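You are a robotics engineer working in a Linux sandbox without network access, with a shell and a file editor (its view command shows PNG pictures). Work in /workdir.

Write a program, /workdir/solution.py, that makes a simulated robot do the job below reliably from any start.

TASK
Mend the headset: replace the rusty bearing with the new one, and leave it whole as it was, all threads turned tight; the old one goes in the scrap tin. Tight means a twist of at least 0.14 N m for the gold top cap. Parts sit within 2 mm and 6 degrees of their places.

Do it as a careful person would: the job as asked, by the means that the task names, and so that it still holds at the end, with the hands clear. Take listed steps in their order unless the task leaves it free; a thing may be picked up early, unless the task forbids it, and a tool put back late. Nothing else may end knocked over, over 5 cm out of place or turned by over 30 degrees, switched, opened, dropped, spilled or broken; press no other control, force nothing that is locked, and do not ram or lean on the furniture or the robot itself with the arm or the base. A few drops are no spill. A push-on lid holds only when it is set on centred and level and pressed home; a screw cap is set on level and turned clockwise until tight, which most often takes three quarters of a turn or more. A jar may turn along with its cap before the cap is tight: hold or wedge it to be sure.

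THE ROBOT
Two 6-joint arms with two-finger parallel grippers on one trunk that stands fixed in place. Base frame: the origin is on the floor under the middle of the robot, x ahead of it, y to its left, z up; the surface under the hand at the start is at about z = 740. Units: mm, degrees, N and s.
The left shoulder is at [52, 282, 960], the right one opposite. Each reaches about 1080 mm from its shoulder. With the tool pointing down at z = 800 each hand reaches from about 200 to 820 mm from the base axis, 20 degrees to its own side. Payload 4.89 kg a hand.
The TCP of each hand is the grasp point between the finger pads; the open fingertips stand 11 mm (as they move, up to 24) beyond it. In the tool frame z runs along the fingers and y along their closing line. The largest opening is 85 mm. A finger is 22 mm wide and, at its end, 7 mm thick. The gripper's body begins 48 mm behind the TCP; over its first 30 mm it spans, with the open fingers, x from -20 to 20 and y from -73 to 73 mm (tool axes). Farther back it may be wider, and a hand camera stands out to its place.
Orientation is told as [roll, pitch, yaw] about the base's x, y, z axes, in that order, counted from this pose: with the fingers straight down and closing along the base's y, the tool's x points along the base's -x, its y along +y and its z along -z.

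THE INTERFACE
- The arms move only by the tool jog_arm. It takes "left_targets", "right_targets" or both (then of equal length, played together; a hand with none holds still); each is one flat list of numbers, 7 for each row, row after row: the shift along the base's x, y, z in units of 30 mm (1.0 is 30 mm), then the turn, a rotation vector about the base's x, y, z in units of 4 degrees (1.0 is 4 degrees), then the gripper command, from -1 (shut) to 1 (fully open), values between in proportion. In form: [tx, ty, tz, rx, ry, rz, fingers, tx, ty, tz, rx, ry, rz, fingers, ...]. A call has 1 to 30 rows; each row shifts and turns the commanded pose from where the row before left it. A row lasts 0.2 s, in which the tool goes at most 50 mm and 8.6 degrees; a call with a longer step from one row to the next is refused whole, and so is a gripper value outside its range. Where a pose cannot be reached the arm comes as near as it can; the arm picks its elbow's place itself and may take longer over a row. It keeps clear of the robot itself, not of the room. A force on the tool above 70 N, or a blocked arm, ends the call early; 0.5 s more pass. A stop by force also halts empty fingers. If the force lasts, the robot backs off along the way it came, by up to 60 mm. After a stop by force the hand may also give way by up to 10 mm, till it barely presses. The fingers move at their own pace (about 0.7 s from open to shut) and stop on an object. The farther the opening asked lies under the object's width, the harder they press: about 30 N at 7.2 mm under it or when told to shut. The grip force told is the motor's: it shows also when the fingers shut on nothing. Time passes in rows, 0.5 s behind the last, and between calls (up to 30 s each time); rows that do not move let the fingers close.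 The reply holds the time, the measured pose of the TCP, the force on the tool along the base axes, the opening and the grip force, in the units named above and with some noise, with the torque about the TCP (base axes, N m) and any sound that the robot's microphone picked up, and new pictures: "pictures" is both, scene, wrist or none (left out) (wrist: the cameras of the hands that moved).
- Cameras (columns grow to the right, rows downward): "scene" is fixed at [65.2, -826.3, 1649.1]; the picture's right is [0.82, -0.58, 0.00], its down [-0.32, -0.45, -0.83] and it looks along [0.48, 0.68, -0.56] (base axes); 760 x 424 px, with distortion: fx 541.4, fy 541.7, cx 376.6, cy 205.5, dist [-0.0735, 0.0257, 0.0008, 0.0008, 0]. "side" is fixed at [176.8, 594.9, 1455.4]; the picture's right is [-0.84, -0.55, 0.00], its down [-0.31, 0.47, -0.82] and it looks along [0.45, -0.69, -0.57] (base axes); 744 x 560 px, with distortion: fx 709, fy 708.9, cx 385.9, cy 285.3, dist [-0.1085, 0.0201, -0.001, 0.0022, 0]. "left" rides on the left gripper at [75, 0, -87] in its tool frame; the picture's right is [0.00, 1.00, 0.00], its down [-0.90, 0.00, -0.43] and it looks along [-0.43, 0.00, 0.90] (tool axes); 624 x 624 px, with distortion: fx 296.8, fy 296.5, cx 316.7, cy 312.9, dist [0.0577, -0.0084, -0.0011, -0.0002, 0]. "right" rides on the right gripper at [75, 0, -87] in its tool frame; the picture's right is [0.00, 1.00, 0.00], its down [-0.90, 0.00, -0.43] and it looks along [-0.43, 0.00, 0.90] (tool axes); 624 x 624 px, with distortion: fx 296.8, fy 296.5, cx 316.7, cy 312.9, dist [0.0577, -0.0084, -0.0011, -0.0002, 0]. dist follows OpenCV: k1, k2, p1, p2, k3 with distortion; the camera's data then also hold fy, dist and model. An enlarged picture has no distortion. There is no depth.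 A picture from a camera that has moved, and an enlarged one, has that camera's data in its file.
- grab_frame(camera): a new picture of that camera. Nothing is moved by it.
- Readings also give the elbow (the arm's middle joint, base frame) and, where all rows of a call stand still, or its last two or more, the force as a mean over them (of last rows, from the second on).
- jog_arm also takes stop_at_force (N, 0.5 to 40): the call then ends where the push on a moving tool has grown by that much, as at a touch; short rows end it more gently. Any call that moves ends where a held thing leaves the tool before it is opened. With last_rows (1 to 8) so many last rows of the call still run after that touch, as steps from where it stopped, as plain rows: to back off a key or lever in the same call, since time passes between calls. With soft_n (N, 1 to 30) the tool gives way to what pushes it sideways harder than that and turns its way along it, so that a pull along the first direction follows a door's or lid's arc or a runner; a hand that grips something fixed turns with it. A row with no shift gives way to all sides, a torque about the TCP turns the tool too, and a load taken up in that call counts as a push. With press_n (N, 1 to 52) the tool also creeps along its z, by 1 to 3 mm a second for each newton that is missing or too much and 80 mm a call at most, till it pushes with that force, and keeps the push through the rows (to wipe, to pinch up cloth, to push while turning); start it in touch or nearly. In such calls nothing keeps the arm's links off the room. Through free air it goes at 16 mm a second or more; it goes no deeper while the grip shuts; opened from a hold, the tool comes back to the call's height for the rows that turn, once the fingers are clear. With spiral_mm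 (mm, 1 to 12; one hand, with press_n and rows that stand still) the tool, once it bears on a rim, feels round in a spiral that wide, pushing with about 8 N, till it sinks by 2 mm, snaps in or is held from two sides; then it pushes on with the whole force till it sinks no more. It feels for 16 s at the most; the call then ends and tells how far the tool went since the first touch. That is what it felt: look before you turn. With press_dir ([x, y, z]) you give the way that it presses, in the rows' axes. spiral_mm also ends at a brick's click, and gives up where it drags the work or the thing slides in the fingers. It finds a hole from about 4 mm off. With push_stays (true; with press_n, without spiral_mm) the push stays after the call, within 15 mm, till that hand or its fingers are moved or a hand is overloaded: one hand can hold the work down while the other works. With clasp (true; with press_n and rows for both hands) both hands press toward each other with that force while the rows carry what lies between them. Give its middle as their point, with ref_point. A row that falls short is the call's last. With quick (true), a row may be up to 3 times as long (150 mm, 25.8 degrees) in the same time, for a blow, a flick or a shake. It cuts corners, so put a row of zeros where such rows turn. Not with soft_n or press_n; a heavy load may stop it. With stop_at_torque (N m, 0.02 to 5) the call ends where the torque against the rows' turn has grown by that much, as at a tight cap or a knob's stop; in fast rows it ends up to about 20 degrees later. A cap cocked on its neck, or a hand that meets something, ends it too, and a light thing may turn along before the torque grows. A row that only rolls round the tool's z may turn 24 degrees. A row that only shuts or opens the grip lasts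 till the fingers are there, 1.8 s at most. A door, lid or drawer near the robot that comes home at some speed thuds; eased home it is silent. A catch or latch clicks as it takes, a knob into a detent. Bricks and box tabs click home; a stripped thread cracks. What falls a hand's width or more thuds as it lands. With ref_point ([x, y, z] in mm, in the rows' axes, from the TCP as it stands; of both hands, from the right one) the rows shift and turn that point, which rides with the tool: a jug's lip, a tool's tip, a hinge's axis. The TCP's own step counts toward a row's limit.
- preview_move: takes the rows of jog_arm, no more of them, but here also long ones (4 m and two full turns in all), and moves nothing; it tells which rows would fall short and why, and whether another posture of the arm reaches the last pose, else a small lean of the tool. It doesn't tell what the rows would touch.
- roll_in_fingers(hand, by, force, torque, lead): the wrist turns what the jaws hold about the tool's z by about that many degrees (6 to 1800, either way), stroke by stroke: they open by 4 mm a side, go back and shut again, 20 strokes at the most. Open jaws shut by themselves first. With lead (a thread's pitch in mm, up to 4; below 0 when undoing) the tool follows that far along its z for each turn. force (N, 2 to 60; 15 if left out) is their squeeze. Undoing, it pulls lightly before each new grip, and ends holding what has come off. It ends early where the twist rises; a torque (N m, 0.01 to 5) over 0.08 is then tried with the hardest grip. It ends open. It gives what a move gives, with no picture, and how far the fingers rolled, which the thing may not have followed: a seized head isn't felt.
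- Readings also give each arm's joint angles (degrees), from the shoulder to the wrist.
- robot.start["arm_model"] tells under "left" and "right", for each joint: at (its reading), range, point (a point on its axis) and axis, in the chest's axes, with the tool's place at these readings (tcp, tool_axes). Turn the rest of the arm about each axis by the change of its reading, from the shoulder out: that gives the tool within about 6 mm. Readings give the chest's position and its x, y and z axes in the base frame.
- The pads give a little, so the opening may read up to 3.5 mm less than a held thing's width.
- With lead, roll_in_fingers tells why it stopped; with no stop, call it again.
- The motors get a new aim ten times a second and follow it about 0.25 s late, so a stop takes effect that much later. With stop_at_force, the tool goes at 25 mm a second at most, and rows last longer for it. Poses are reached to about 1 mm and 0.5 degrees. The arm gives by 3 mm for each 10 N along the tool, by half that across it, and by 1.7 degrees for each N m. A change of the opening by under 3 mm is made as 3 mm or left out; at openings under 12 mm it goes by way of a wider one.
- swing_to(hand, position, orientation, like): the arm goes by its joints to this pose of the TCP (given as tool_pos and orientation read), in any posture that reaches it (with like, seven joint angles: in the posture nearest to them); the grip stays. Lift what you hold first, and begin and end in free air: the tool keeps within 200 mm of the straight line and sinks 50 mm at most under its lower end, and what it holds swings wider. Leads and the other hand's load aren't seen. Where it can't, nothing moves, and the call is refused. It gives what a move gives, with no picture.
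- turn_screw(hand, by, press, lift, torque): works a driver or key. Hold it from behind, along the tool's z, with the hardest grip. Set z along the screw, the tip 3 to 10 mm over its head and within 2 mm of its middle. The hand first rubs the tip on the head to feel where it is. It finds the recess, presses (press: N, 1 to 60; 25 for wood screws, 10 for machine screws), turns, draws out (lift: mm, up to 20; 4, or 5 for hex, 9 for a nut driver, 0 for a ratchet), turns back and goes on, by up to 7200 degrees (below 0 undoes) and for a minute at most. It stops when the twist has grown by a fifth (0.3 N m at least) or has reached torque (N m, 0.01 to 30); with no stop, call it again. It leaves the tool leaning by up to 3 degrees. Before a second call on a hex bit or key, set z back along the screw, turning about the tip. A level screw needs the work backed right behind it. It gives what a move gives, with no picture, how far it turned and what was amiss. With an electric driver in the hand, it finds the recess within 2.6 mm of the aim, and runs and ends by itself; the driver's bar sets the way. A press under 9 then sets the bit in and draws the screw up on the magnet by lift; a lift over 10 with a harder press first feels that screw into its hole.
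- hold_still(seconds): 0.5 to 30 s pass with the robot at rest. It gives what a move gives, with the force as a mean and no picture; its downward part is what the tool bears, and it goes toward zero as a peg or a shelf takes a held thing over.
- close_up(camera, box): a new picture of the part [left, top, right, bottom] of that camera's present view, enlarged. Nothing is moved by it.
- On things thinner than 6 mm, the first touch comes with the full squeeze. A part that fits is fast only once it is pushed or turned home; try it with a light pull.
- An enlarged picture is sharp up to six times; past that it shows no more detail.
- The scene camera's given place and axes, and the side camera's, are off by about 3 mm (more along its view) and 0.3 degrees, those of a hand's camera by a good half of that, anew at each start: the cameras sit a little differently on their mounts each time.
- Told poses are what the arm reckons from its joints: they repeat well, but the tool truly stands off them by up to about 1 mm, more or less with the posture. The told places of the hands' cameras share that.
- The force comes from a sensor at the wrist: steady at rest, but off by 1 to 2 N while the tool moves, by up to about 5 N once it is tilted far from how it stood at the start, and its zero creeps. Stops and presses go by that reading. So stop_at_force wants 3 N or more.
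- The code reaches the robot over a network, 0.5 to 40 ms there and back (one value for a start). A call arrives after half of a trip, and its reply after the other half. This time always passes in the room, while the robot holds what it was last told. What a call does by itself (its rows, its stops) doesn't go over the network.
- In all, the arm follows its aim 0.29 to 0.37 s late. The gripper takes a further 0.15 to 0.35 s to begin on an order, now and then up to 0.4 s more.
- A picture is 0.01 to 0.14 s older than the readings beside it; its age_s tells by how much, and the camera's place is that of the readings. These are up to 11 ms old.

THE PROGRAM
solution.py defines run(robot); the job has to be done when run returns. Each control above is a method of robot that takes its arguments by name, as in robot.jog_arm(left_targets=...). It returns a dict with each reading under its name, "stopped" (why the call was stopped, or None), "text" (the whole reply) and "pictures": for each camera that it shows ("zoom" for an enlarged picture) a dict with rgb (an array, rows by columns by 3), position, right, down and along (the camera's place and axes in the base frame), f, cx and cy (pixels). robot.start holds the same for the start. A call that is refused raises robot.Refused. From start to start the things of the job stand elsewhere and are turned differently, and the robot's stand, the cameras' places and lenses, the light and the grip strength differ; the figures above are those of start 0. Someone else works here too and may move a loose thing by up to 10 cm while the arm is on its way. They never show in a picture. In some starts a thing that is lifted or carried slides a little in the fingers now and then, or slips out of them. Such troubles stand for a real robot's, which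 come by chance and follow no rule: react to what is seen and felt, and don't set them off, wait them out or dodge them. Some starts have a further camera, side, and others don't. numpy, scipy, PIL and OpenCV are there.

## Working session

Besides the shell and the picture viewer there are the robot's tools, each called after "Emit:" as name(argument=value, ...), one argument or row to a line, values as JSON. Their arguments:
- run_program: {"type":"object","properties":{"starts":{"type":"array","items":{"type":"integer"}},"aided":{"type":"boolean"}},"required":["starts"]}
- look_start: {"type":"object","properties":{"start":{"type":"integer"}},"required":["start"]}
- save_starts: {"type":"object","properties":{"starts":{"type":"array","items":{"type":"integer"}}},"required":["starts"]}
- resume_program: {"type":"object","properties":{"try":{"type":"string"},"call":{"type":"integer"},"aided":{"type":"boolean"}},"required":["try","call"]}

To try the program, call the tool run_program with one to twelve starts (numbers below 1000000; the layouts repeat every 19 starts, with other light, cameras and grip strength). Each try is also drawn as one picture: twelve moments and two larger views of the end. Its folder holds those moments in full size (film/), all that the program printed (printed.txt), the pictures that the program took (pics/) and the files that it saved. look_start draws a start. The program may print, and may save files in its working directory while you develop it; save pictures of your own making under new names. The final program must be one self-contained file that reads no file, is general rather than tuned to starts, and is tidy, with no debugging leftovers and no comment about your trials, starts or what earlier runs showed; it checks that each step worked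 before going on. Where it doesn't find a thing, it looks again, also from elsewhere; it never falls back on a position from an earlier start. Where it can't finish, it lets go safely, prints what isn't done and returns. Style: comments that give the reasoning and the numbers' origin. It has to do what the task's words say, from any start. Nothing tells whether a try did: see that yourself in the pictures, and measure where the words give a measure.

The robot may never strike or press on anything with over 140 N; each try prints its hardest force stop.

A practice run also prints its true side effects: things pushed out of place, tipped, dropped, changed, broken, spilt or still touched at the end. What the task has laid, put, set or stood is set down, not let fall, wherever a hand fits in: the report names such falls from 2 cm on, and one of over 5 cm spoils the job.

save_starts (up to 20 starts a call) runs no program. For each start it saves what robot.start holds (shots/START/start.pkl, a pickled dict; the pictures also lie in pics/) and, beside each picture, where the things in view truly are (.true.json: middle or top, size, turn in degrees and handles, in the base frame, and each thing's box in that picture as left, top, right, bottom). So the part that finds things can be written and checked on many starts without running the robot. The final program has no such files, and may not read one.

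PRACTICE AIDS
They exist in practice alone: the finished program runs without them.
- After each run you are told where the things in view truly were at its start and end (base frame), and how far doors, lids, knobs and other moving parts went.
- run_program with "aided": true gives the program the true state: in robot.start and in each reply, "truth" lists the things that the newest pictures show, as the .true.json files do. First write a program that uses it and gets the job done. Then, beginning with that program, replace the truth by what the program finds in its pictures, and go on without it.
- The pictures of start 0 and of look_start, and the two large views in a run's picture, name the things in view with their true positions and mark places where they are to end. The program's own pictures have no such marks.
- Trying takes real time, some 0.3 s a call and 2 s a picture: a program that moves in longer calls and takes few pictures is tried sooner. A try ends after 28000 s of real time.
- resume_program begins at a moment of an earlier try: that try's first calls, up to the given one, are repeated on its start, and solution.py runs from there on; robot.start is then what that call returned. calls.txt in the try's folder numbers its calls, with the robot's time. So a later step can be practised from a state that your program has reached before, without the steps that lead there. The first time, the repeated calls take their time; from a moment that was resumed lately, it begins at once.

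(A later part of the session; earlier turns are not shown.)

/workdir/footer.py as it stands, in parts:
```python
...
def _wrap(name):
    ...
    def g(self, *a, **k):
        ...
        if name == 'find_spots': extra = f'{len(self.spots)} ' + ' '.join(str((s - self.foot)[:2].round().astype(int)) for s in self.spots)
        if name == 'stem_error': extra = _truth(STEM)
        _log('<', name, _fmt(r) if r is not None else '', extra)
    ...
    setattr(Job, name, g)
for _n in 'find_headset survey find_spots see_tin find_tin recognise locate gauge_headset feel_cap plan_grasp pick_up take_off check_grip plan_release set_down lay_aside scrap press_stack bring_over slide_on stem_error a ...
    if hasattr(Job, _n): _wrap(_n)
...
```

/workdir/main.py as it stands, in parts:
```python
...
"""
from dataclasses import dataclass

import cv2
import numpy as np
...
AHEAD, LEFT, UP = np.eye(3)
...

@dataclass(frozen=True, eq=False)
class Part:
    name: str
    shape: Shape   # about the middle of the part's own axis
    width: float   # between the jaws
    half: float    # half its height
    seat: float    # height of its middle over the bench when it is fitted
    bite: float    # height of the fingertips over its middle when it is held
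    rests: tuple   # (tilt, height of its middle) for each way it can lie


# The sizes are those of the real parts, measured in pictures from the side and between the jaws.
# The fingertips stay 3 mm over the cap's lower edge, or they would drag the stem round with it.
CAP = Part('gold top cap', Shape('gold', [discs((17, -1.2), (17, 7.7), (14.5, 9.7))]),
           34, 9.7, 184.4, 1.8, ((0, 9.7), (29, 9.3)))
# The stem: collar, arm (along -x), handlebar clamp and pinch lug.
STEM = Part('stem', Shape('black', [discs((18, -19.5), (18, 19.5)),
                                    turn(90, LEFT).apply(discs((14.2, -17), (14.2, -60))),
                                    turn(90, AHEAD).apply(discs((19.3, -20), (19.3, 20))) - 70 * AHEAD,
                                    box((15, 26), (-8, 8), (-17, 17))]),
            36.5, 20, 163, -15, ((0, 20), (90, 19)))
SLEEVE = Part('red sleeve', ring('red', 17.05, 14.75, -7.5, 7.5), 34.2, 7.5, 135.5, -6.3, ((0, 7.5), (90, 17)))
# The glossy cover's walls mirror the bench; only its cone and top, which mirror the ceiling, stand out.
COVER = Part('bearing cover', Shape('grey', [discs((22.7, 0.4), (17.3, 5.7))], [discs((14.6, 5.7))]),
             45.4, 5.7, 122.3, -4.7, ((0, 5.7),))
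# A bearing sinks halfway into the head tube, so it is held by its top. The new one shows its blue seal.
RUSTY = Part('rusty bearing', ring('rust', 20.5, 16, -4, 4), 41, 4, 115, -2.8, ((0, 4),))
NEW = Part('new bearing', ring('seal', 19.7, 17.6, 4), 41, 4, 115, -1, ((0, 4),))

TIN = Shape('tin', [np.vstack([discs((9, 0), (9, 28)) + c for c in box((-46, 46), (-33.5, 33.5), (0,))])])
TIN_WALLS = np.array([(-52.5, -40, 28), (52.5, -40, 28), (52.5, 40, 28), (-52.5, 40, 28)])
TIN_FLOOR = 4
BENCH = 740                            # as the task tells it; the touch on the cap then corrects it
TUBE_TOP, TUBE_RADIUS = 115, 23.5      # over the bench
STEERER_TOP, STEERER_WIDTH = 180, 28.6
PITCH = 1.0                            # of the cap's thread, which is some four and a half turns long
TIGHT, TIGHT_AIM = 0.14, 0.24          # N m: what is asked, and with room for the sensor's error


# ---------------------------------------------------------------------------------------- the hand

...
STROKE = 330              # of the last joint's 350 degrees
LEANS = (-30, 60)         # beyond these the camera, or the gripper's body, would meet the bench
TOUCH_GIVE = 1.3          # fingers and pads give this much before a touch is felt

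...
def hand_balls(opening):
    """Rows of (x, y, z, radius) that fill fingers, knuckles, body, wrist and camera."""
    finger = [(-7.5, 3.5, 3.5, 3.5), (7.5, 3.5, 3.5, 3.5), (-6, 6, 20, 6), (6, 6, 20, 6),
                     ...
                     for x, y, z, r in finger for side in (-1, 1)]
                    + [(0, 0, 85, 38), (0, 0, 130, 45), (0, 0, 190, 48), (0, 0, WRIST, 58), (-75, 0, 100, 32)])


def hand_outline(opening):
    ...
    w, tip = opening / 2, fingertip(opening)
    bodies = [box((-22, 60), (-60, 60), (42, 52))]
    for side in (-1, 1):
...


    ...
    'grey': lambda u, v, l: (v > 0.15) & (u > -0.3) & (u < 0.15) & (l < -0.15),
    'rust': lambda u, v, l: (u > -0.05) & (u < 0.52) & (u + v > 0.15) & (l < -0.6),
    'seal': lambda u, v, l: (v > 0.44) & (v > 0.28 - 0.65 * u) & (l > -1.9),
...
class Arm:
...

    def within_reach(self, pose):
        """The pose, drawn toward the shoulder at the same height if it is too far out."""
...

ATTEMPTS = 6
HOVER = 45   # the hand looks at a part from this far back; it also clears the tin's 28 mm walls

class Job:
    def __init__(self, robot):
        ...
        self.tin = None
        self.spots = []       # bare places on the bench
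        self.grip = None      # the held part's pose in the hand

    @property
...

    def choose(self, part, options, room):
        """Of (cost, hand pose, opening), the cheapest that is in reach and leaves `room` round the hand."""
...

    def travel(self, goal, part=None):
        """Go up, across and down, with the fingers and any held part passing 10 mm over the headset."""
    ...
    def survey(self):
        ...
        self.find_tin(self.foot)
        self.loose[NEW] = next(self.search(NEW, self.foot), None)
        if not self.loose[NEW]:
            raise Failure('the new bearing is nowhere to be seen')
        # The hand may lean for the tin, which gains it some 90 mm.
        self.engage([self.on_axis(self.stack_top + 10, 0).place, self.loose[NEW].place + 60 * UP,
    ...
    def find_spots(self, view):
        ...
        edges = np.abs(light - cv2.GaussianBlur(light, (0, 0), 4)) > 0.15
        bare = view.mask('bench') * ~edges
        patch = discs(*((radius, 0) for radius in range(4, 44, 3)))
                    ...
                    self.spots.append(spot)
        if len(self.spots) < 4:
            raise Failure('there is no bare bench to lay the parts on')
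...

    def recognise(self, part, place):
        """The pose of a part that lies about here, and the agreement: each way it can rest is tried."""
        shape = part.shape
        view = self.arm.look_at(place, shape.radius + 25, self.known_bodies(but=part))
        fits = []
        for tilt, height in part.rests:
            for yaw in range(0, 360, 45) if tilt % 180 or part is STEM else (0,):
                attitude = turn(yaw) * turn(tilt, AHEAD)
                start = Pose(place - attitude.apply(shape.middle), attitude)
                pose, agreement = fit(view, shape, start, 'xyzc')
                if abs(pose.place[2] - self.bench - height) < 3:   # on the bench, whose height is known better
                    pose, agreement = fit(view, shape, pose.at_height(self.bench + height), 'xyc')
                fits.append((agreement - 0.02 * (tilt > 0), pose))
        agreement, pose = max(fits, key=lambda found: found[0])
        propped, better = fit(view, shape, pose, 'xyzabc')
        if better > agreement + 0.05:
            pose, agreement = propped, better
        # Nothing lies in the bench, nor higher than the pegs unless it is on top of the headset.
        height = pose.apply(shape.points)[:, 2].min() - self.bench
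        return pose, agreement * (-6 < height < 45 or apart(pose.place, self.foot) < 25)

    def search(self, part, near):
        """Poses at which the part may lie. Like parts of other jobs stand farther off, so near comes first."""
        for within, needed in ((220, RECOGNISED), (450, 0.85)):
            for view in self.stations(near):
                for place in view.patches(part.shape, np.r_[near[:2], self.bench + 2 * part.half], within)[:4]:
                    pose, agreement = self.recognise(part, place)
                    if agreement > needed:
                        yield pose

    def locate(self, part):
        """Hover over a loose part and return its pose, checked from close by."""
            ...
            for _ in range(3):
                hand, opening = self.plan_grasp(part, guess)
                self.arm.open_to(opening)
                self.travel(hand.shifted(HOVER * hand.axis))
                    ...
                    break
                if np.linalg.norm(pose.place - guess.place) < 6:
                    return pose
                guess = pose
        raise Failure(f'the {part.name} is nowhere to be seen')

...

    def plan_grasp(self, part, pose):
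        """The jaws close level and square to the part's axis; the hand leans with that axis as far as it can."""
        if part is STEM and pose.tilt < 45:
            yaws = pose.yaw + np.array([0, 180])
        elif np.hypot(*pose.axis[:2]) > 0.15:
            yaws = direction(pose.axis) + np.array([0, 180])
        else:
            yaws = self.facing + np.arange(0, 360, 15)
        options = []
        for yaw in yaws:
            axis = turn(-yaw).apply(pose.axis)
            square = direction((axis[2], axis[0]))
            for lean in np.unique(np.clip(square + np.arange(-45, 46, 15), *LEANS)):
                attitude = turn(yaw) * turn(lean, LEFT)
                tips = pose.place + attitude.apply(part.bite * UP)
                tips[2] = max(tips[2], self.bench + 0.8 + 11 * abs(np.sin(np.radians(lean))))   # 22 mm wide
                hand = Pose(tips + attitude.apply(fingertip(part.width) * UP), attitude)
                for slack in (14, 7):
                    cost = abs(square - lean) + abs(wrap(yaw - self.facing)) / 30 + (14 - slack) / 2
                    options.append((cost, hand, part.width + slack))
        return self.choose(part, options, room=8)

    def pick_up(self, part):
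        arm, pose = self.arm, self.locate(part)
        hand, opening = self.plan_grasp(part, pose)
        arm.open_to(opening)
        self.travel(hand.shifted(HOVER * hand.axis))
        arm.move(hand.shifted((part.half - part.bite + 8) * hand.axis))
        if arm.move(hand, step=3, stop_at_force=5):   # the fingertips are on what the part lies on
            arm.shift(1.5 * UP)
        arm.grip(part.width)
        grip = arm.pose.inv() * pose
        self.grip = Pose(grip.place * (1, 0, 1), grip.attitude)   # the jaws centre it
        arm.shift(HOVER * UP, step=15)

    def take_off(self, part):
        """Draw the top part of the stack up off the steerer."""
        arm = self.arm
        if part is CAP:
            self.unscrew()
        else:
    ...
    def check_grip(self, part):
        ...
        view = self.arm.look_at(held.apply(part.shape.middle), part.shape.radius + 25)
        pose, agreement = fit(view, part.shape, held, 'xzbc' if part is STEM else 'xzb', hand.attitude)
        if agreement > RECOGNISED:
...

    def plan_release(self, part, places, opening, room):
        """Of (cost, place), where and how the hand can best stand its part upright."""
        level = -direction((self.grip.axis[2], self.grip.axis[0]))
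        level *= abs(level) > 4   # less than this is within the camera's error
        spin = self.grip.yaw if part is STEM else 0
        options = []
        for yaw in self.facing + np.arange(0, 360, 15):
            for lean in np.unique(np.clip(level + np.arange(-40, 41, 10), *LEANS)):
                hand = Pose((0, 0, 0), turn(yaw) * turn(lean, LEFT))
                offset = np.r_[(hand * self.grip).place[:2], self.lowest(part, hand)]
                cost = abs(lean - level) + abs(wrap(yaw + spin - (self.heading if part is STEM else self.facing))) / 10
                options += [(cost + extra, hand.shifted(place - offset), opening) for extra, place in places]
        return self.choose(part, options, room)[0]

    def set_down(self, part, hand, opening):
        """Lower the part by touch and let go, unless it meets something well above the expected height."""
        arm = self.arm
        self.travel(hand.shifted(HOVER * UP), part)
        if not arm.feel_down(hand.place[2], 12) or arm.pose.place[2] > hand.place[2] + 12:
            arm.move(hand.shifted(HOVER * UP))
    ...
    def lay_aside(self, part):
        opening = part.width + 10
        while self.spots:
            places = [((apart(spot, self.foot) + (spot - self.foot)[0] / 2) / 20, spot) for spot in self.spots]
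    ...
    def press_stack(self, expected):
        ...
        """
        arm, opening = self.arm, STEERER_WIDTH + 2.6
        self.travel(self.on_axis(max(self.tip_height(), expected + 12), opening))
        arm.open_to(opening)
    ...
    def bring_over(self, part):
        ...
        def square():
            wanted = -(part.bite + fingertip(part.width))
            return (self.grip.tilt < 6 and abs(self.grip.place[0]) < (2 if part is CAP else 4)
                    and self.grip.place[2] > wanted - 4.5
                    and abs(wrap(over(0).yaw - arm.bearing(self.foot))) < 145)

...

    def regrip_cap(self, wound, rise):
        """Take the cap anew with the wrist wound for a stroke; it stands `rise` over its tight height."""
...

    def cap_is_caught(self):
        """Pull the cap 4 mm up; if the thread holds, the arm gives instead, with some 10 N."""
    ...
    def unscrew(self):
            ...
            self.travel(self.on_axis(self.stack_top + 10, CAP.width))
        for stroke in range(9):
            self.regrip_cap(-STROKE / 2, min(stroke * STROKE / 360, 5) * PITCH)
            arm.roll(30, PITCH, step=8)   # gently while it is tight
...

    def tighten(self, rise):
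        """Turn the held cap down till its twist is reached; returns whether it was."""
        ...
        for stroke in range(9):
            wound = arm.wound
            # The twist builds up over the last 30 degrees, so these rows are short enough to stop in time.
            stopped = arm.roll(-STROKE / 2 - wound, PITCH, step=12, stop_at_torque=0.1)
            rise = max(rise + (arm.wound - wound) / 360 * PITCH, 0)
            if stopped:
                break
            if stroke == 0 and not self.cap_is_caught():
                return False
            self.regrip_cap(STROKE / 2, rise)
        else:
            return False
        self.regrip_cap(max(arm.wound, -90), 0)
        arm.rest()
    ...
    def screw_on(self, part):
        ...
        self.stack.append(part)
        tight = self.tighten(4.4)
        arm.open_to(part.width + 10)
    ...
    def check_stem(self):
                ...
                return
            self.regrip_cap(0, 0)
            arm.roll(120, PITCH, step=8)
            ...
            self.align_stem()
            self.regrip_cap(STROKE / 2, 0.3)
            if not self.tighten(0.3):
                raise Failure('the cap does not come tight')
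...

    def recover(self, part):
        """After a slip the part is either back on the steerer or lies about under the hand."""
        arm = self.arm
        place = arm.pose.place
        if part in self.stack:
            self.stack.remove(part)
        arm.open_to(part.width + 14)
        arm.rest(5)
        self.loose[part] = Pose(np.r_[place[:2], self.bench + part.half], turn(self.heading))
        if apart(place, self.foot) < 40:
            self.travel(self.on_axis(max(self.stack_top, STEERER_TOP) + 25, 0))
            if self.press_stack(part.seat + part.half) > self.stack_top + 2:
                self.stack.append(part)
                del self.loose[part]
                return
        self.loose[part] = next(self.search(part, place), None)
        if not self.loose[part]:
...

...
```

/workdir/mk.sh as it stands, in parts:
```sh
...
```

```bash
cd /workdir && cat > t11.py <<'EOF'
from ov import *
import re, main
np.set_printoptions(suppress=True,precision=1,linewidth=200)
def stem(cr=18,ch=19.5,tr=14.2,kr=19.3,kl=20,kx=70,lx=26):
    return Shape('black', [discs((cr, -ch), (cr, ch)), turn(90, LEFT).apply(discs((tr, -17), (tr, -60))),
        turn(90, AHEAD).apply(discs((kr, -kl), (kr, kl))) - kx * AHEAD, box((15, lx), (-8, 8), (-17, 17))])
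def outline(opening):
    w, tip = opening / 2, fingertip(opening)
    bodies = [box((-22, 60), (-60, 60), (51, 60))]
    for side in (-1, 1):
        bodies.append(box((-13, 30), (side * (w - 1), side * (w + 10)), (-tip - 1.5, 15)))
        bodies.append(np.vstack([box((-16, 30), (side * (w - 1), side * (w + 22)), (16 - tip,)),
                                 box((-23, 30), (side * min(w - 1, 12), side * 80), (52,))]))
    return bodies
data=[]
for s in (0,1,5,6,7,18,4,15):
    d=f'runs/013_start{s}'; L=open(d+'/log.txt').read().split('\n'); last=None
    for i,l in enumerate(L):
        m=re.search(r' \. [lr] \d+ (\{.*\})? *(\[[^\]]*\]) (\[[^\]]*\]).* w ([\d.]+)',l)
        if m: last=m
        if re.search(r'> (check_grip|recognise) stem',l):
            n=re.search(r' v(\d+) .*TRUE \[([^\]]*)\] yaw(\S+) tilt(\S+)',L[i+1])
            if not n or float(n[4])>5: continue
            r=pickle.load(open(f'{d}/v{int(n[1]):03d}.pkl','rb')); p=r['pic']; p['rgb']=cv2.imdecode(p['png'],1)
            hand=Pose(eval(last[2]),Rotation.from_euler('xyz',eval(last[3]),degrees=True))
            v=View(p,Pose(r['place'],Rotation.from_quat(r['quat'])),r['wood'],[hand.apply(b) for b in outline(float(last[4]))]); v.rgb=p['rgb']
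            data.append((s,int(n[1]),'check' in l,v,Pose(np.array(n[2].split(),float),turn(float(n[3]))),hand))
if __name__=='__main__':
  for kw in ({},dict(kr=18.5,kl=19.6),dict(kr=18.5,kl=19.6,tr=13.9,cr=17.6,kx=69.5),dict(kr=18.2,kl=19.4,tr=13.8,cr=17.5,kx=69.5,lx=25.5)):
    sh=stem(**kw); E={0:[],1:[]}
    for s,n,held,v,true,hand in data:
        p,a=fit(v,sh,true,'xzbc' if held else 'xyzc',hand.attitude)
        E[held].append(np.r_[p.place-true.place,direction((p.axis[2],p.axis[0])),a*100])
    print(kw)
    for k in E: print('  ',k,len(E[k]),np.mean(E[k],0),np.std(E[k],0),np.abs(E[k]).max(0))
EOF
python3 t11.py
```

```text
{}
   0 10 [ 1.7  0.1 -3.5  0.  96. ] [0.4 0.4 0.4 0.  0.5] [ 2.2  0.9  4.2  0.  96.9]
   1 21 [ 1.1  0.  -1.6 -0.6 95.6] [0.4 0.  0.6 0.4 1. ] [ 1.7  0.   2.6  1.3 97.1]
{'kr': 18.5, 'kl': 19.6}
   0 10 [ 1.1  0.1 -1.9  0.  96.3] [0.4 0.4 0.4 0.  0.5] [ 1.6  1.   2.7  0.  97.1]
   1 21 [ 0.7  0.  -1.1  1.  95.6] [0.3 0.  0.6 0.4 0.8] [ 1.4  0.   2.2  1.8 97. ]
{'kr': 18.5, 'kl': 19.6, 'tr': 13.9, 'cr': 17.6, 'kx': 69.5}
   0 10 [ 0.6  0.1 -1.   0.  96.2] [0.3 0.4 0.4 0.  0.4] [ 1.1  1.   1.8  0.  96.6]
   1 21 [ 0.3  0.  -0.6  0.7 95.7] [0.4 0.  0.6 0.4 0.9] [ 0.9  0.   1.6  1.4 97. ]
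{'kr': 18.2, 'kl': 19.4, 'tr': 13.8, 'cr': 17.5, 'kx': 69.5, 'lx': 25.5}
   0 10 [ 0.4  0.1 -0.1  0.  96.2] [0.3 0.4 0.4 0.  0.5] [ 0.8  0.9  0.8  0.  97.2]
   1 21 [ 0.2  0.  -0.1  1.3 95.5] [0.4 0.  0.6 0.4 0.8] [ 0.9  0.   1.1  2.  96.6]
```

```bash
cd /workdir && cp main.py main_v1.py && python3 - <<'EOF'
s=open('main.py').read()
def rep(a,b,cnt=1):
    global s
    assert s.count(a)==cnt,(s.count(a),a)
    s=s.replace(a,b)
def between(a,b,new):
    global s
    i=s.index(a); j=s.index(b,i); s=s[:i]+new+s[j:]

between("@dataclass(frozen=True, eq=False)\nclass Part:","TIN = Shape(",'''@dataclass(frozen=True, eq=False)
class Hold:
    """A round wall that the jaws can take."""
    middle: np.ndarray   # in the part's frame
    width: float
    depth: float         # how far the fingertips may reach past the middle


@dataclass(frozen=True, eq=False)
class Part:
    name: str
    shape: Shape   # about the middle of the part's own axis
    half: float    # half its height
    seat: float    # height of its middle over the bench when it is fitted
    hold: Hold
    rests: tuple   # (tilt, height of its middle) for each way it can lie
    underside: Shape = None   # what shows when it lies upside down, if that differs

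    @property
    def width(self):
        return self.hold.width

    @property
    def bite(self):
        """Height of the fingertips over its middle when it is held upright."""
        return self.hold.middle[2] - self.hold.depth

    def shown(self, pose):
        return self.underside if self.underside and pose.tilt > 100 else self.shape


# The sizes are those of the real parts, measured in pictures from the side and between the jaws.
# Each part is held as deep as its neighbours in the stack allow, so that it may slide a little.
CAP = Part('gold top cap', Shape('gold', [discs((17, -1.2), (17, 7.7), (14.5, 9.7))]),
           9.7, 184.4, Hold(3.2 * UP, 34, 5.8), ((0, 9.7), (29, 9.3), (180, 9.7), (90, 17)),
           Shape('gold', [discs((17, -1.2), (17, 7.7), (14.5, 9.7))], [discs((3, -1.2), (3, -9.7))]))
# The stem: collar, arm (along -x), handlebar clamp and pinch lug. It can also be held by its arm.
STEM = Part('stem', Shape('black', [discs((17.6, -19.5), (17.6, 19.5)),
                                    turn(90, LEFT).apply(discs((13.8, -17), (13.8, -60))),
                                    turn(90, AHEAD).apply(discs((18.3, -19.4), (18.3, 19.4))) - 69.5 * AHEAD,
                                    box((15, 25.5), (-8, 8), (-17, 17))]),
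            20, 163, Hold(0 * UP, 36.5, 15), ((0, 20), (90, 19)))
STEM_ARM = Hold(-34.5 * AHEAD, 28.4, 6)
BOLT_HEADS = box(np.arange(17, 27), np.arange(-14, -7), (11,))   # beside the lug, on one side only
SLEEVE = Part('red sleeve', ring('red', 17.05, 14.75, -7.5, 7.5),
              7.5, 135.5, Hold(0 * UP, 34.2, 6.3), ((0, 7.5), (90, 17)))
# The glossy cover's walls mirror the bench; only the faces that mirror the ceiling stand out.
COVER = Part('bearing cover', Shape('grey', [discs((22.7, 0.4), (17.3, 5.7))], [discs((14.6, 5.7))]),
             5.7, 122.3, Hold(-2.7 * UP, 45.4, 3.4), ((0, 5.7), (180, 5.7), (90, 22.7)), ring('grey', 22.7, 14.6, -5.7))
# Both faces of a bearing are alike. Of the new one, the blue seal shows.
RUSTY = Part('rusty bearing', ring('rust', 20.5, 16, -4, 4), 4, 115, Hold(0 * UP, 41, 9), ((0, 4), (90, 20.5)))
NEW = Part('new bearing', ring('seal', 19.7, 17.6, 4), 4, 115, Hold(0 * UP, 41, 9), ((0, 4), (90, 20.5)))

''')
rep("""TIGHT, TIGHT_AIM""","""CAP_TIPS = 186.2                       # fingertips 3 mm over the stem, or they would drag it round with the cap
TIGHT, TIGHT_AIM""")
rep("""LEANS = (-30, 60)         # beyond these the camera, or the gripper's body, would meet the bench
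""","""LEANS = (-50, 60)         # about y: beyond these the camera, or the box opposite it, would meet the bench
SWAY = 45                 # about x: beyond this the lower finger would
""")
rep('''    """Rows of (x, y, z, radius) that fill fingers, knuckles, body, wrist and camera."""''','''    """Rows of (x, y, z, radius) that fill fingers, knuckles, body, wrist, camera and the box opposite it."""''')
rep("""+ [(0, 0, 85, 38), (0, 0, 130, 45), (0, 0, 190, 48), (0, 0, WRIST, 58), (-75, 0, 100, 32)])""",
"""+ [(0, 0, 85, 38), (0, 0, 130, 45), (0, 0, 190, 48), (0, 0, WRIST, 58),
                       (-78, 0, 100, 26), (38, 0, 100, 24)])""")
rep("box((-22, 60), (-60, 60), (42, 52))","box((-22, 60), (-60, 60), (51, 60))")
rep("""    'rust': lambda""","""    'steel': lambda u, v, l: (v > 0.15) & (l > -0.15),
    'rust': lambda""")
rep('''    def within_reach(self, pose):''','''    def wrist_height(self, pose):
        """Of the joint 100 mm behind the wrist, which dips when the hand points away from the robot."""
        back = np.cross(pose.axis, turn(self.bearing(pose.place)).apply(LEFT))
        return pose.apply(WRIST * UP)[2] + 100 * back[2] / np.linalg.norm(back)

    def within_reach(self, pose):''')
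rep("ATTEMPTS = 6\n","ATTEMPTS = 12   # setting a tumbled stem right can take four\n")
rep("""        self.spots = []       # bare places on the bench
        self.grip = None      # the held part's pose in the hand
""","""        self.plan = None      # a view of the bench in front of the headset, and its bare pixels
        self.spots = []       # bare places on the bench
        self.grip = None      # the held part's pose in the hand
        self.misses = []      # (place, hand's yaw) of grasps that failed
        self.tumbled = set()  # parts that have slipped, and so may lie any way up
""")
between("    def choose(self, part, options, room):","    def travel(",'''    def is_bare(self, place):
        view, bare = self.plan
        patch = np.r_[place[:2], self.bench] + discs(*((radius, 0) for radius in range(4, 44, 3)))
        return view.sample(bare, patch[None]).mean() > 0.97

    def choose(self, part, options, room):
        """Of (cost, hand pose, opening, ...), the cheapest that is in reach and leaves `room` round the hand."""
        arm, posts, best, least = self.arm, self.obstacles(but=part), None, 300
        load = np.c_[self.grip.apply(part.shape.points), 0 * part.shape.points[:, 0]][::6] if arm.load else np.empty((0, 4))
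        for cost, hand, opening, *more in sorted(options, key=lambda option: option[0]):
            if cost >= least:
                break
            # Leaning by more than 45 degrees brings the hand's body down to the height of the pegs.
            if (abs(wrap(hand.yaw - arm.bearing(hand.place))) > 145 or arm.wrist_height(hand) < self.bench + 95
                    or hand.tilt > 46 and not self.is_bare(hand.apply(100 * UP))):
                continue
            way = (hand, hand.shifted(HOVER * hand.axis))
            balls = np.vstack([hand_balls(opening), load])
            gaps = np.array([pose.apply(balls[:, :3]) for pose in way])[:, :, None] - posts[:, :3]
            beside, above = np.hypot(gaps[..., 0], gaps[..., 1]) - posts[:, 3], gaps[..., 2]
            clearance = (np.maximum(beside, above) - balls[:, 3:]).min()
            reach = min(map(arm.spare_reach, way))
            cost += 2 * max(0, room - clearance) + 20 * max(0, 2 - clearance) + 40 * max(0, 4 - reach)
            if cost < least:
                best, least = (hand, opening, *more), cost
        if best is None:
            raise Failure(f'the hand cannot get at the {part.name}')
        return best

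''')
between("        bare = view.mask('bench') * ~edges","        if len(self.spots) < 4:",'''        self.plan = view, view.mask('bench') * ~edges
        self.spots = list(filter(self.is_bare, (self.foot + turn(bearing).apply(radius * AHEAD)
                                                for radius in (150, 190, 230) for bearing in range(90, 271, 15))))
''')
between("    def recognise(self, part, place):","    def search(",'''    def recognise(self, part, place):
        """The pose of a part that lies about here, and the agreement: each way it can rest is tried."""
        view = self.arm.look_at(place, part.shape.radius + 25, self.known_bodies(but=part))
        fits = []
        for tilt, height in part.rests:
            for yaw in range(0, 360, 45) if tilt % 180 or part is STEM else (0,):
                attitude = turn(yaw) * turn(tilt, AHEAD)
                shape = part.shown(Pose(place, attitude))
                pose, agreement = fit(view, shape, Pose(place - attitude.apply(shape.middle), attitude), 'xyzc')
                if abs(pose.place[2] - self.bench - height) < 3:   # on the bench, whose height is known better
                    pose, agreement = fit(view, shape, pose.at_height(self.bench + height), 'xyc')
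                fits.append((agreement - 0.02 * (tilt > 0), pose))
        agreement, pose = max(fits, key=lambda found: found[0])
        propped, better = fit(view, part.shown(pose), pose, 'xyzabc')
        if better > agreement + 0.05:
            pose, agreement = propped, better
        # Nothing lies in the bench, nor higher than the pegs unless it is on top of the headset.
        height = pose.apply(part.shape.points)[:, 2].min() - self.bench
        return pose, agreement * (-6 < height < 45 or apart(pose.place, self.foot) < 25)

    def tell_stem_side(self, pose):
        """Both sides of the stem have the same outline: only its bolts' heads tell which is up."""
        camera = self.arm.mount.place * (1, 1, 0)
        self.travel(Pose(np.r_[pose.apply(70 * AHEAD)[:2], self.bench + 230] - camera))
        view = self.arm.look_at(pose.apply(21 * AHEAD), 30)
        upright, flipped = (view.share('steel', pose.apply(BOLT_HEADS * (1, side, 1))) for side in (1, -1))
        return pose * Pose((0, 0, 0), turn(180 * (flipped > upright), AHEAD))

''')
rep("""                hand, opening = self.plan_grasp(part, guess)
""","""                hand, opening, _ = self.plan_grasp(part, guess)
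""")
rep("""                if np.linalg.norm(pose.place - guess.place) < 6:
                    return pose
""","""                if np.linalg.norm(pose.place - guess.place) < 6:
                    unsure = part is STEM and part in self.tumbled and pose.tilt < 45
                    return self.tell_stem_side(pose) if unsure else pose
""")
between("    def plan_grasp(self, part, pose):","    def take_off(",'''    def plan_grasp(self, part, pose):
        """The jaws close level and square to the part's axis; the hand leans with that axis as far as it can.

        A stem that is not upright is taken by its arm, with the hand swayed so that it can roll the stem over.
        """
        up, ways = pose.axis, [(0, part.hold, LEVEL)]
        if part is STEM:
            along = pose.matrix[:, 0]
            yaws, up = direction(along) + np.array([0, 180]), np.cross(along, np.cross(UP, along))
            ways = ways + [(25, STEM_ARM, LEVEL)] if pose.tilt < 45 else [(0, STEM_ARM, turn(20, along)),
                                                                          (25, STEM_ARM, LEVEL)]
        elif np.hypot(*up[:2]) > 0.15:
            yaws = direction(up) + np.array([0, 180])
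        else:
            yaws = self.facing + np.arange(0, 360, 15)
        options = []
        for (extra, hold, sway), yaw in product(ways, yaws):
            middle, axis = pose.apply(hold.middle), turn(-yaw).apply(up)
            square = (direction((axis[2], axis[0])) + 135) % 360 - 135   # upside down counts as leaning far up
            extra += abs(wrap(yaw - self.facing)) / 30 + sum(30 * np.cos(np.radians(yaw - missed)) ** 4
                                                             for place, missed in self.misses if apart(place, middle) < 15)
            # With the camera lower than at -30 degrees it could not check the part.
            for lean in {np.clip(square, -30, LEANS[1]), *range(-30, LEANS[1] + 1, 15)}:
                attitude, slope = sway * turn(yaw) * turn(lean, LEFT), abs(np.sin(np.radians(lean)))
                tips = middle - attitude.apply((hold.depth + 5 * slope) * UP)
                tips[2] = max(tips[2], self.bench + 0.8 + 11 * slope)   # a finger is 22 mm wide
                hand = Pose(tips + attitude.apply(fingertip(hold.width) * UP), attitude)
                options += [(extra + abs(square - lean) / 2 + (14 - slack) / 2, hand, hold.width + slack, hold)
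                            for slack in (14, 7)]
        return self.choose(part, options, room=8)

    def pick_up(self, part):
        arm, pose = self.arm, self.locate(part)
        hand, opening, hold = self.plan_grasp(part, pose)
        middle = pose.apply(hold.middle)
        arm.open_to(opening)
        self.travel(hand.shifted(HOVER * hand.axis))
        if arm.move(hand.shifted((hold.depth + 22) * hand.axis), step=6, stop_at_force=8) \\
                or arm.move(hand, step=3, stop_at_force=5):   # a fingertip has met something
            arm.shift(1.5 * hand.axis)
        self.misses.append((middle, hand.yaw))
        if arm.pose.inv().apply(middle)[2] < -fingertip(hold.width) - 1:
            raise Slipped
        arm.grip(hold.width)
        self.misses.pop()
        self.grip = arm.pose.inv() * pose
        self.grip = self.grip.shifted(-self.grip.apply(hold.middle) * LEFT)   # the jaws centre it
        arm.shift(HOVER * UP, step=15)

''')
rep("from dataclasses import dataclass\n","from dataclasses import dataclass\nfrom itertools import product\n")
rep("""        pose, agreement = fit(view, part.shape, held, 'xzbc'""","""        pose, agreement = fit(view, part.shown(held), held, 'xzbc'""")
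between("    def plan_release(self, part, places, opening, room):","    def set_down(",'''    def plan_release(self, part, places, opening, room):
        """Of (cost, place), where and how the hand can best stand its part upright.

        If the hand cannot lean that far, it brings the part past its tipping point and lets it settle.
        """
        sway, level, _ = Rotation.align_vectors([UP], [self.grip.axis])[0].as_rotvec(degrees=True)
        sway = np.clip(sway, -SWAY, SWAY) * (abs(sway) > 30)
        level *= abs(level) > 4   # less than this is within the camera's error
        spin = direction(self.grip.matrix[:, 0]) - self.heading if part is STEM else -self.facing
        options = []
        for yaw in self.facing + np.arange(0, 360, 15):
            for lean in np.unique(np.clip(np.clip(level, *LEANS) + np.arange(-40, 41, 10), *LEANS)):
                hand = Pose((0, 0, 0), turn(yaw) * turn(sway, AHEAD) * turn(lean, LEFT))
                offset = np.r_[(hand * self.grip).place[:2], self.lowest(part, hand)]
                cost = abs(lean - np.clip(level, *LEANS)) * (5 if abs(level) > 90 else 1) + abs(wrap(yaw + spin)) / 10
                options += [(cost + extra, hand.shifted(place - offset), opening) for extra, place in places]
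        return self.choose(part, options, room)[0]

''')
rep("        opening = part.width + 10\n        while self.spots:","        opening = self.arm.load + 10\n        while self.spots:")
rep("""        arm, opening = self.arm, STEERER_WIDTH + 2.6
""","""        # As deep down as a bearing, the knuckles need more room to pass the steerer's top.
        arm, opening = self.arm, STEERER_WIDTH + (2.6 if expected > TUBE_TOP + 8 else 7.5)
""")
rep("""            wanted = -(part.bite + fingertip(part.width))
            return (self.grip.tilt < 6 and abs(self.grip.place[0]) < (2 if part is CAP else 4)
                    and self.grip.place[2] > wanted - 4.5
""","""            return (self.grip.tilt < 6 and abs(self.grip.place[0]) < (2 if part is CAP else 4)
""")
between("    def regrip_cap(self, wound, rise):","    def cap_is_caught",'''    def regrip_cap(self, wound):
        """Take the cap anew with the wrist wound for a stroke."""
        arm = self.arm
        arm.open_to(CAP.width + 10)
        arm.wind_to(wound)
        arm.shift(self.on_axis(CAP_TIPS, CAP.width).place - arm.aim.place, step=10)
        arm.grip(CAP.width)

''')
rep("""        for stroke in range(9):
            self.regrip_cap(-STROKE / 2, min(stroke * STROKE / 360, 5) * PITCH)""","""        for _ in range(9):
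            self.regrip_cap(-STROKE / 2)""")
rep("    def tighten(self, rise):","    def tighten(self):")
rep("""            wound = arm.wound
            # The twist builds up over the last 30 degrees, so these rows are short enough to stop in time.
            stopped = arm.roll(-STROKE / 2 - wound, PITCH, step=12, stop_at_torque=0.1)
            rise = max(rise + (arm.wound - wound) / 360 * PITCH, 0)
            if stopped:
                break
""","""            # The twist builds up over the last 30 degrees, so these rows are short enough to stop in time.
            if arm.roll(-STROKE / 2 - arm.wound, PITCH, step=12, stop_at_torque=0.1):
                break
""")
rep("self.regrip_cap(STROKE / 2, rise)","self.regrip_cap(STROKE / 2)")
rep("self.regrip_cap(max(arm.wound, -90), 0)","self.regrip_cap(max(arm.wound, -90))")
rep("self.tighten(4.4)","self.tighten()")
rep("self.regrip_cap(0, 0)","self.regrip_cap(0)")
rep("self.regrip_cap(STROKE / 2, 0.3)","self.regrip_cap(STROKE / 2)")
rep("self.tighten(0.3)","self.tighten()")
between("    def recover(self, part):","    def carry(",'''    def recover(self, part):
        """After a slip the part is either back on the steerer or lies about under the hand."""
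        arm = self.arm
        place = arm.pose.place
        self.tumbled.add(part)
        self.loose.pop(part, None)
        if part in self.stack:
            self.stack.remove(part)
        arm.open_to(max(arm.opening, part.width + 7))
        arm.move(arm.within_reach(arm.aim.shifted(15 * arm.aim.axis)))
        arm.rest(5)   # till it has stopped rolling
        if apart(place, self.foot) < 100 and place[2] > self.bench + TUBE_TOP:
            self.travel(self.on_axis(max(self.stack_top, STEERER_TOP) + 25, 0))
            if self.press_stack(part.seat + part.half) > self.stack_top + 2:
                self.stack.append(part)
                if part is STEM:
                    self.align_stem()
                return
        self.loose[part] = self.find(part, place)

''')
rep("""        self.loose[NEW] = next(self.search(NEW, self.foot), None)
        if not self.loose[NEW]:
            raise Failure('the new bearing is nowhere to be seen')
""","""        self.loose[NEW] = self.find(NEW, self.foot)
""")
rep("""    def locate(self, part):""","""    def find(self, part, near):
        for pose in self.search(part, near):
            return pose
        raise Failure(f'the {part.name} is nowhere to be seen')

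    def locate(self, part):""")
open('main.py','w').write(s)
EOF
python3 -c "import main"; python3 -c "import scipy; print(scipy.__version__)"
```

```text
1.16.1
```

```bash
cd /workdir && sed -i "s/recognise locate gauge/recognise tell_stem_side find locate gauge/; s/if name == 'stem_error'/if name in ('stem_error', 'tell_stem_side')/; s/extra = _truth(STEM)/extra = f\"v{_S['n']} \" + _truth(STEM)/" footer.py && cat > exp2.py <<'EOF'

def _setup(robot):
    job = Job(robot); arm = job.arm = job.arms[0]
    job.foot = np.array([854.7, 75.7, 739.8]); job.stack = []
    job.tin = Pose((927, -88, 740), turn(100))
    job.travel(Pose(job.foot + (-110, 0, 310)))
    job.find_spots(arm.look())
    job.loose = {COVER: Pose((654, 189, 745.5)), SLEEVE: Pose((724, 151, 747.5)), STEM: Pose((723, -1, 760)), CAP: Pose((663, 75, 749.5)), NEW: Pose((832, -7, 755))}
    return job
def _run(robot):
    job = _setup(robot); arm = job.arm
    real = job.locate; cg = job.check_grip
    for part in (COVER, CAP, STEM):
        job.locate = lambda p: real(p) * Pose(2 * p.hold.middle, turn(180, AHEAD))
        job.pick_up(part); job.lay_aside(part)
        job.locate = real
        job.tumbled.add(part)
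        place = job.loose[part].place * (1, 1, 0) + (0, 0, 748)
        for yaw, h in ((0, 70), (90, 70), (0, 300)):
            job.travel(Pose(place + h * UP, turn(yaw)))
            job.recognise(part, place)
EOF
./mk.sh exp2.py
```

```text
(no output)
```

Emit:
resume_program(
  try="013_start4",
  call=231,
  aided=true,
)

```text
start 4: the program ran to its end; ended at 494 s after 62 calls; force stops 0; side effects: none; picture: runs/016_start4/film.png
truly, at the start (base frame, mm): green head tube middle [855.0, 75.0, 815.0], turned -90.0 degrees; new bearing middle [838.0, -37.0, 762.0], turned -90.0 degrees; black bearing cover middle [855.0, 75.0, 862.0], turned -90.0 degrees; red steerer sleeve middle [855.0, 75.0, 875.0], turned -90.0 degrees; short black stem middle [823.0, 75.0, 903.0], turned -90.0 degrees; gold top cap middle [855.0, 75.0, 924.0], turned -90.0 degrees; scrap tin top [927.0, -88.0, 744.0], turned -80.0 degrees; black cog spacer middle [825.0, 360.0, 761.0], turned -90.0 degrees
truly, at the end (base frame, mm): green head tube middle [855.0, 75.0, 815.0], turned -88.0 degrees; new bearing middle [832.0, -7.0, 755.0], turned -178.0 degrees; black bearing cover middle [660.0, 247.0, 746.0], turned -56.0 degrees; red steerer sleeve middle [724.0, 151.0, 747.0], turned -88.0 degrees; short black stem middle [602.0, 142.0, 760.0], turned -1.0 degrees; gold top cap middle [813.0, -105.0, 757.0], turned -92.0 degrees; rusty bearing middle [927.0, -87.0, 748.0], turned -75.0 degrees; scrap tin top [927.0, -88.0, 744.0], turned -80.0 degrees; black cog spacer middle [825.0, 360.0, 761.0], turned -90.0 degrees; black cog spacer middle [895.0, 360.0, 761.0], turned -90.0 degrees
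t 493.5 calls 60 views 13 cpu 29
```

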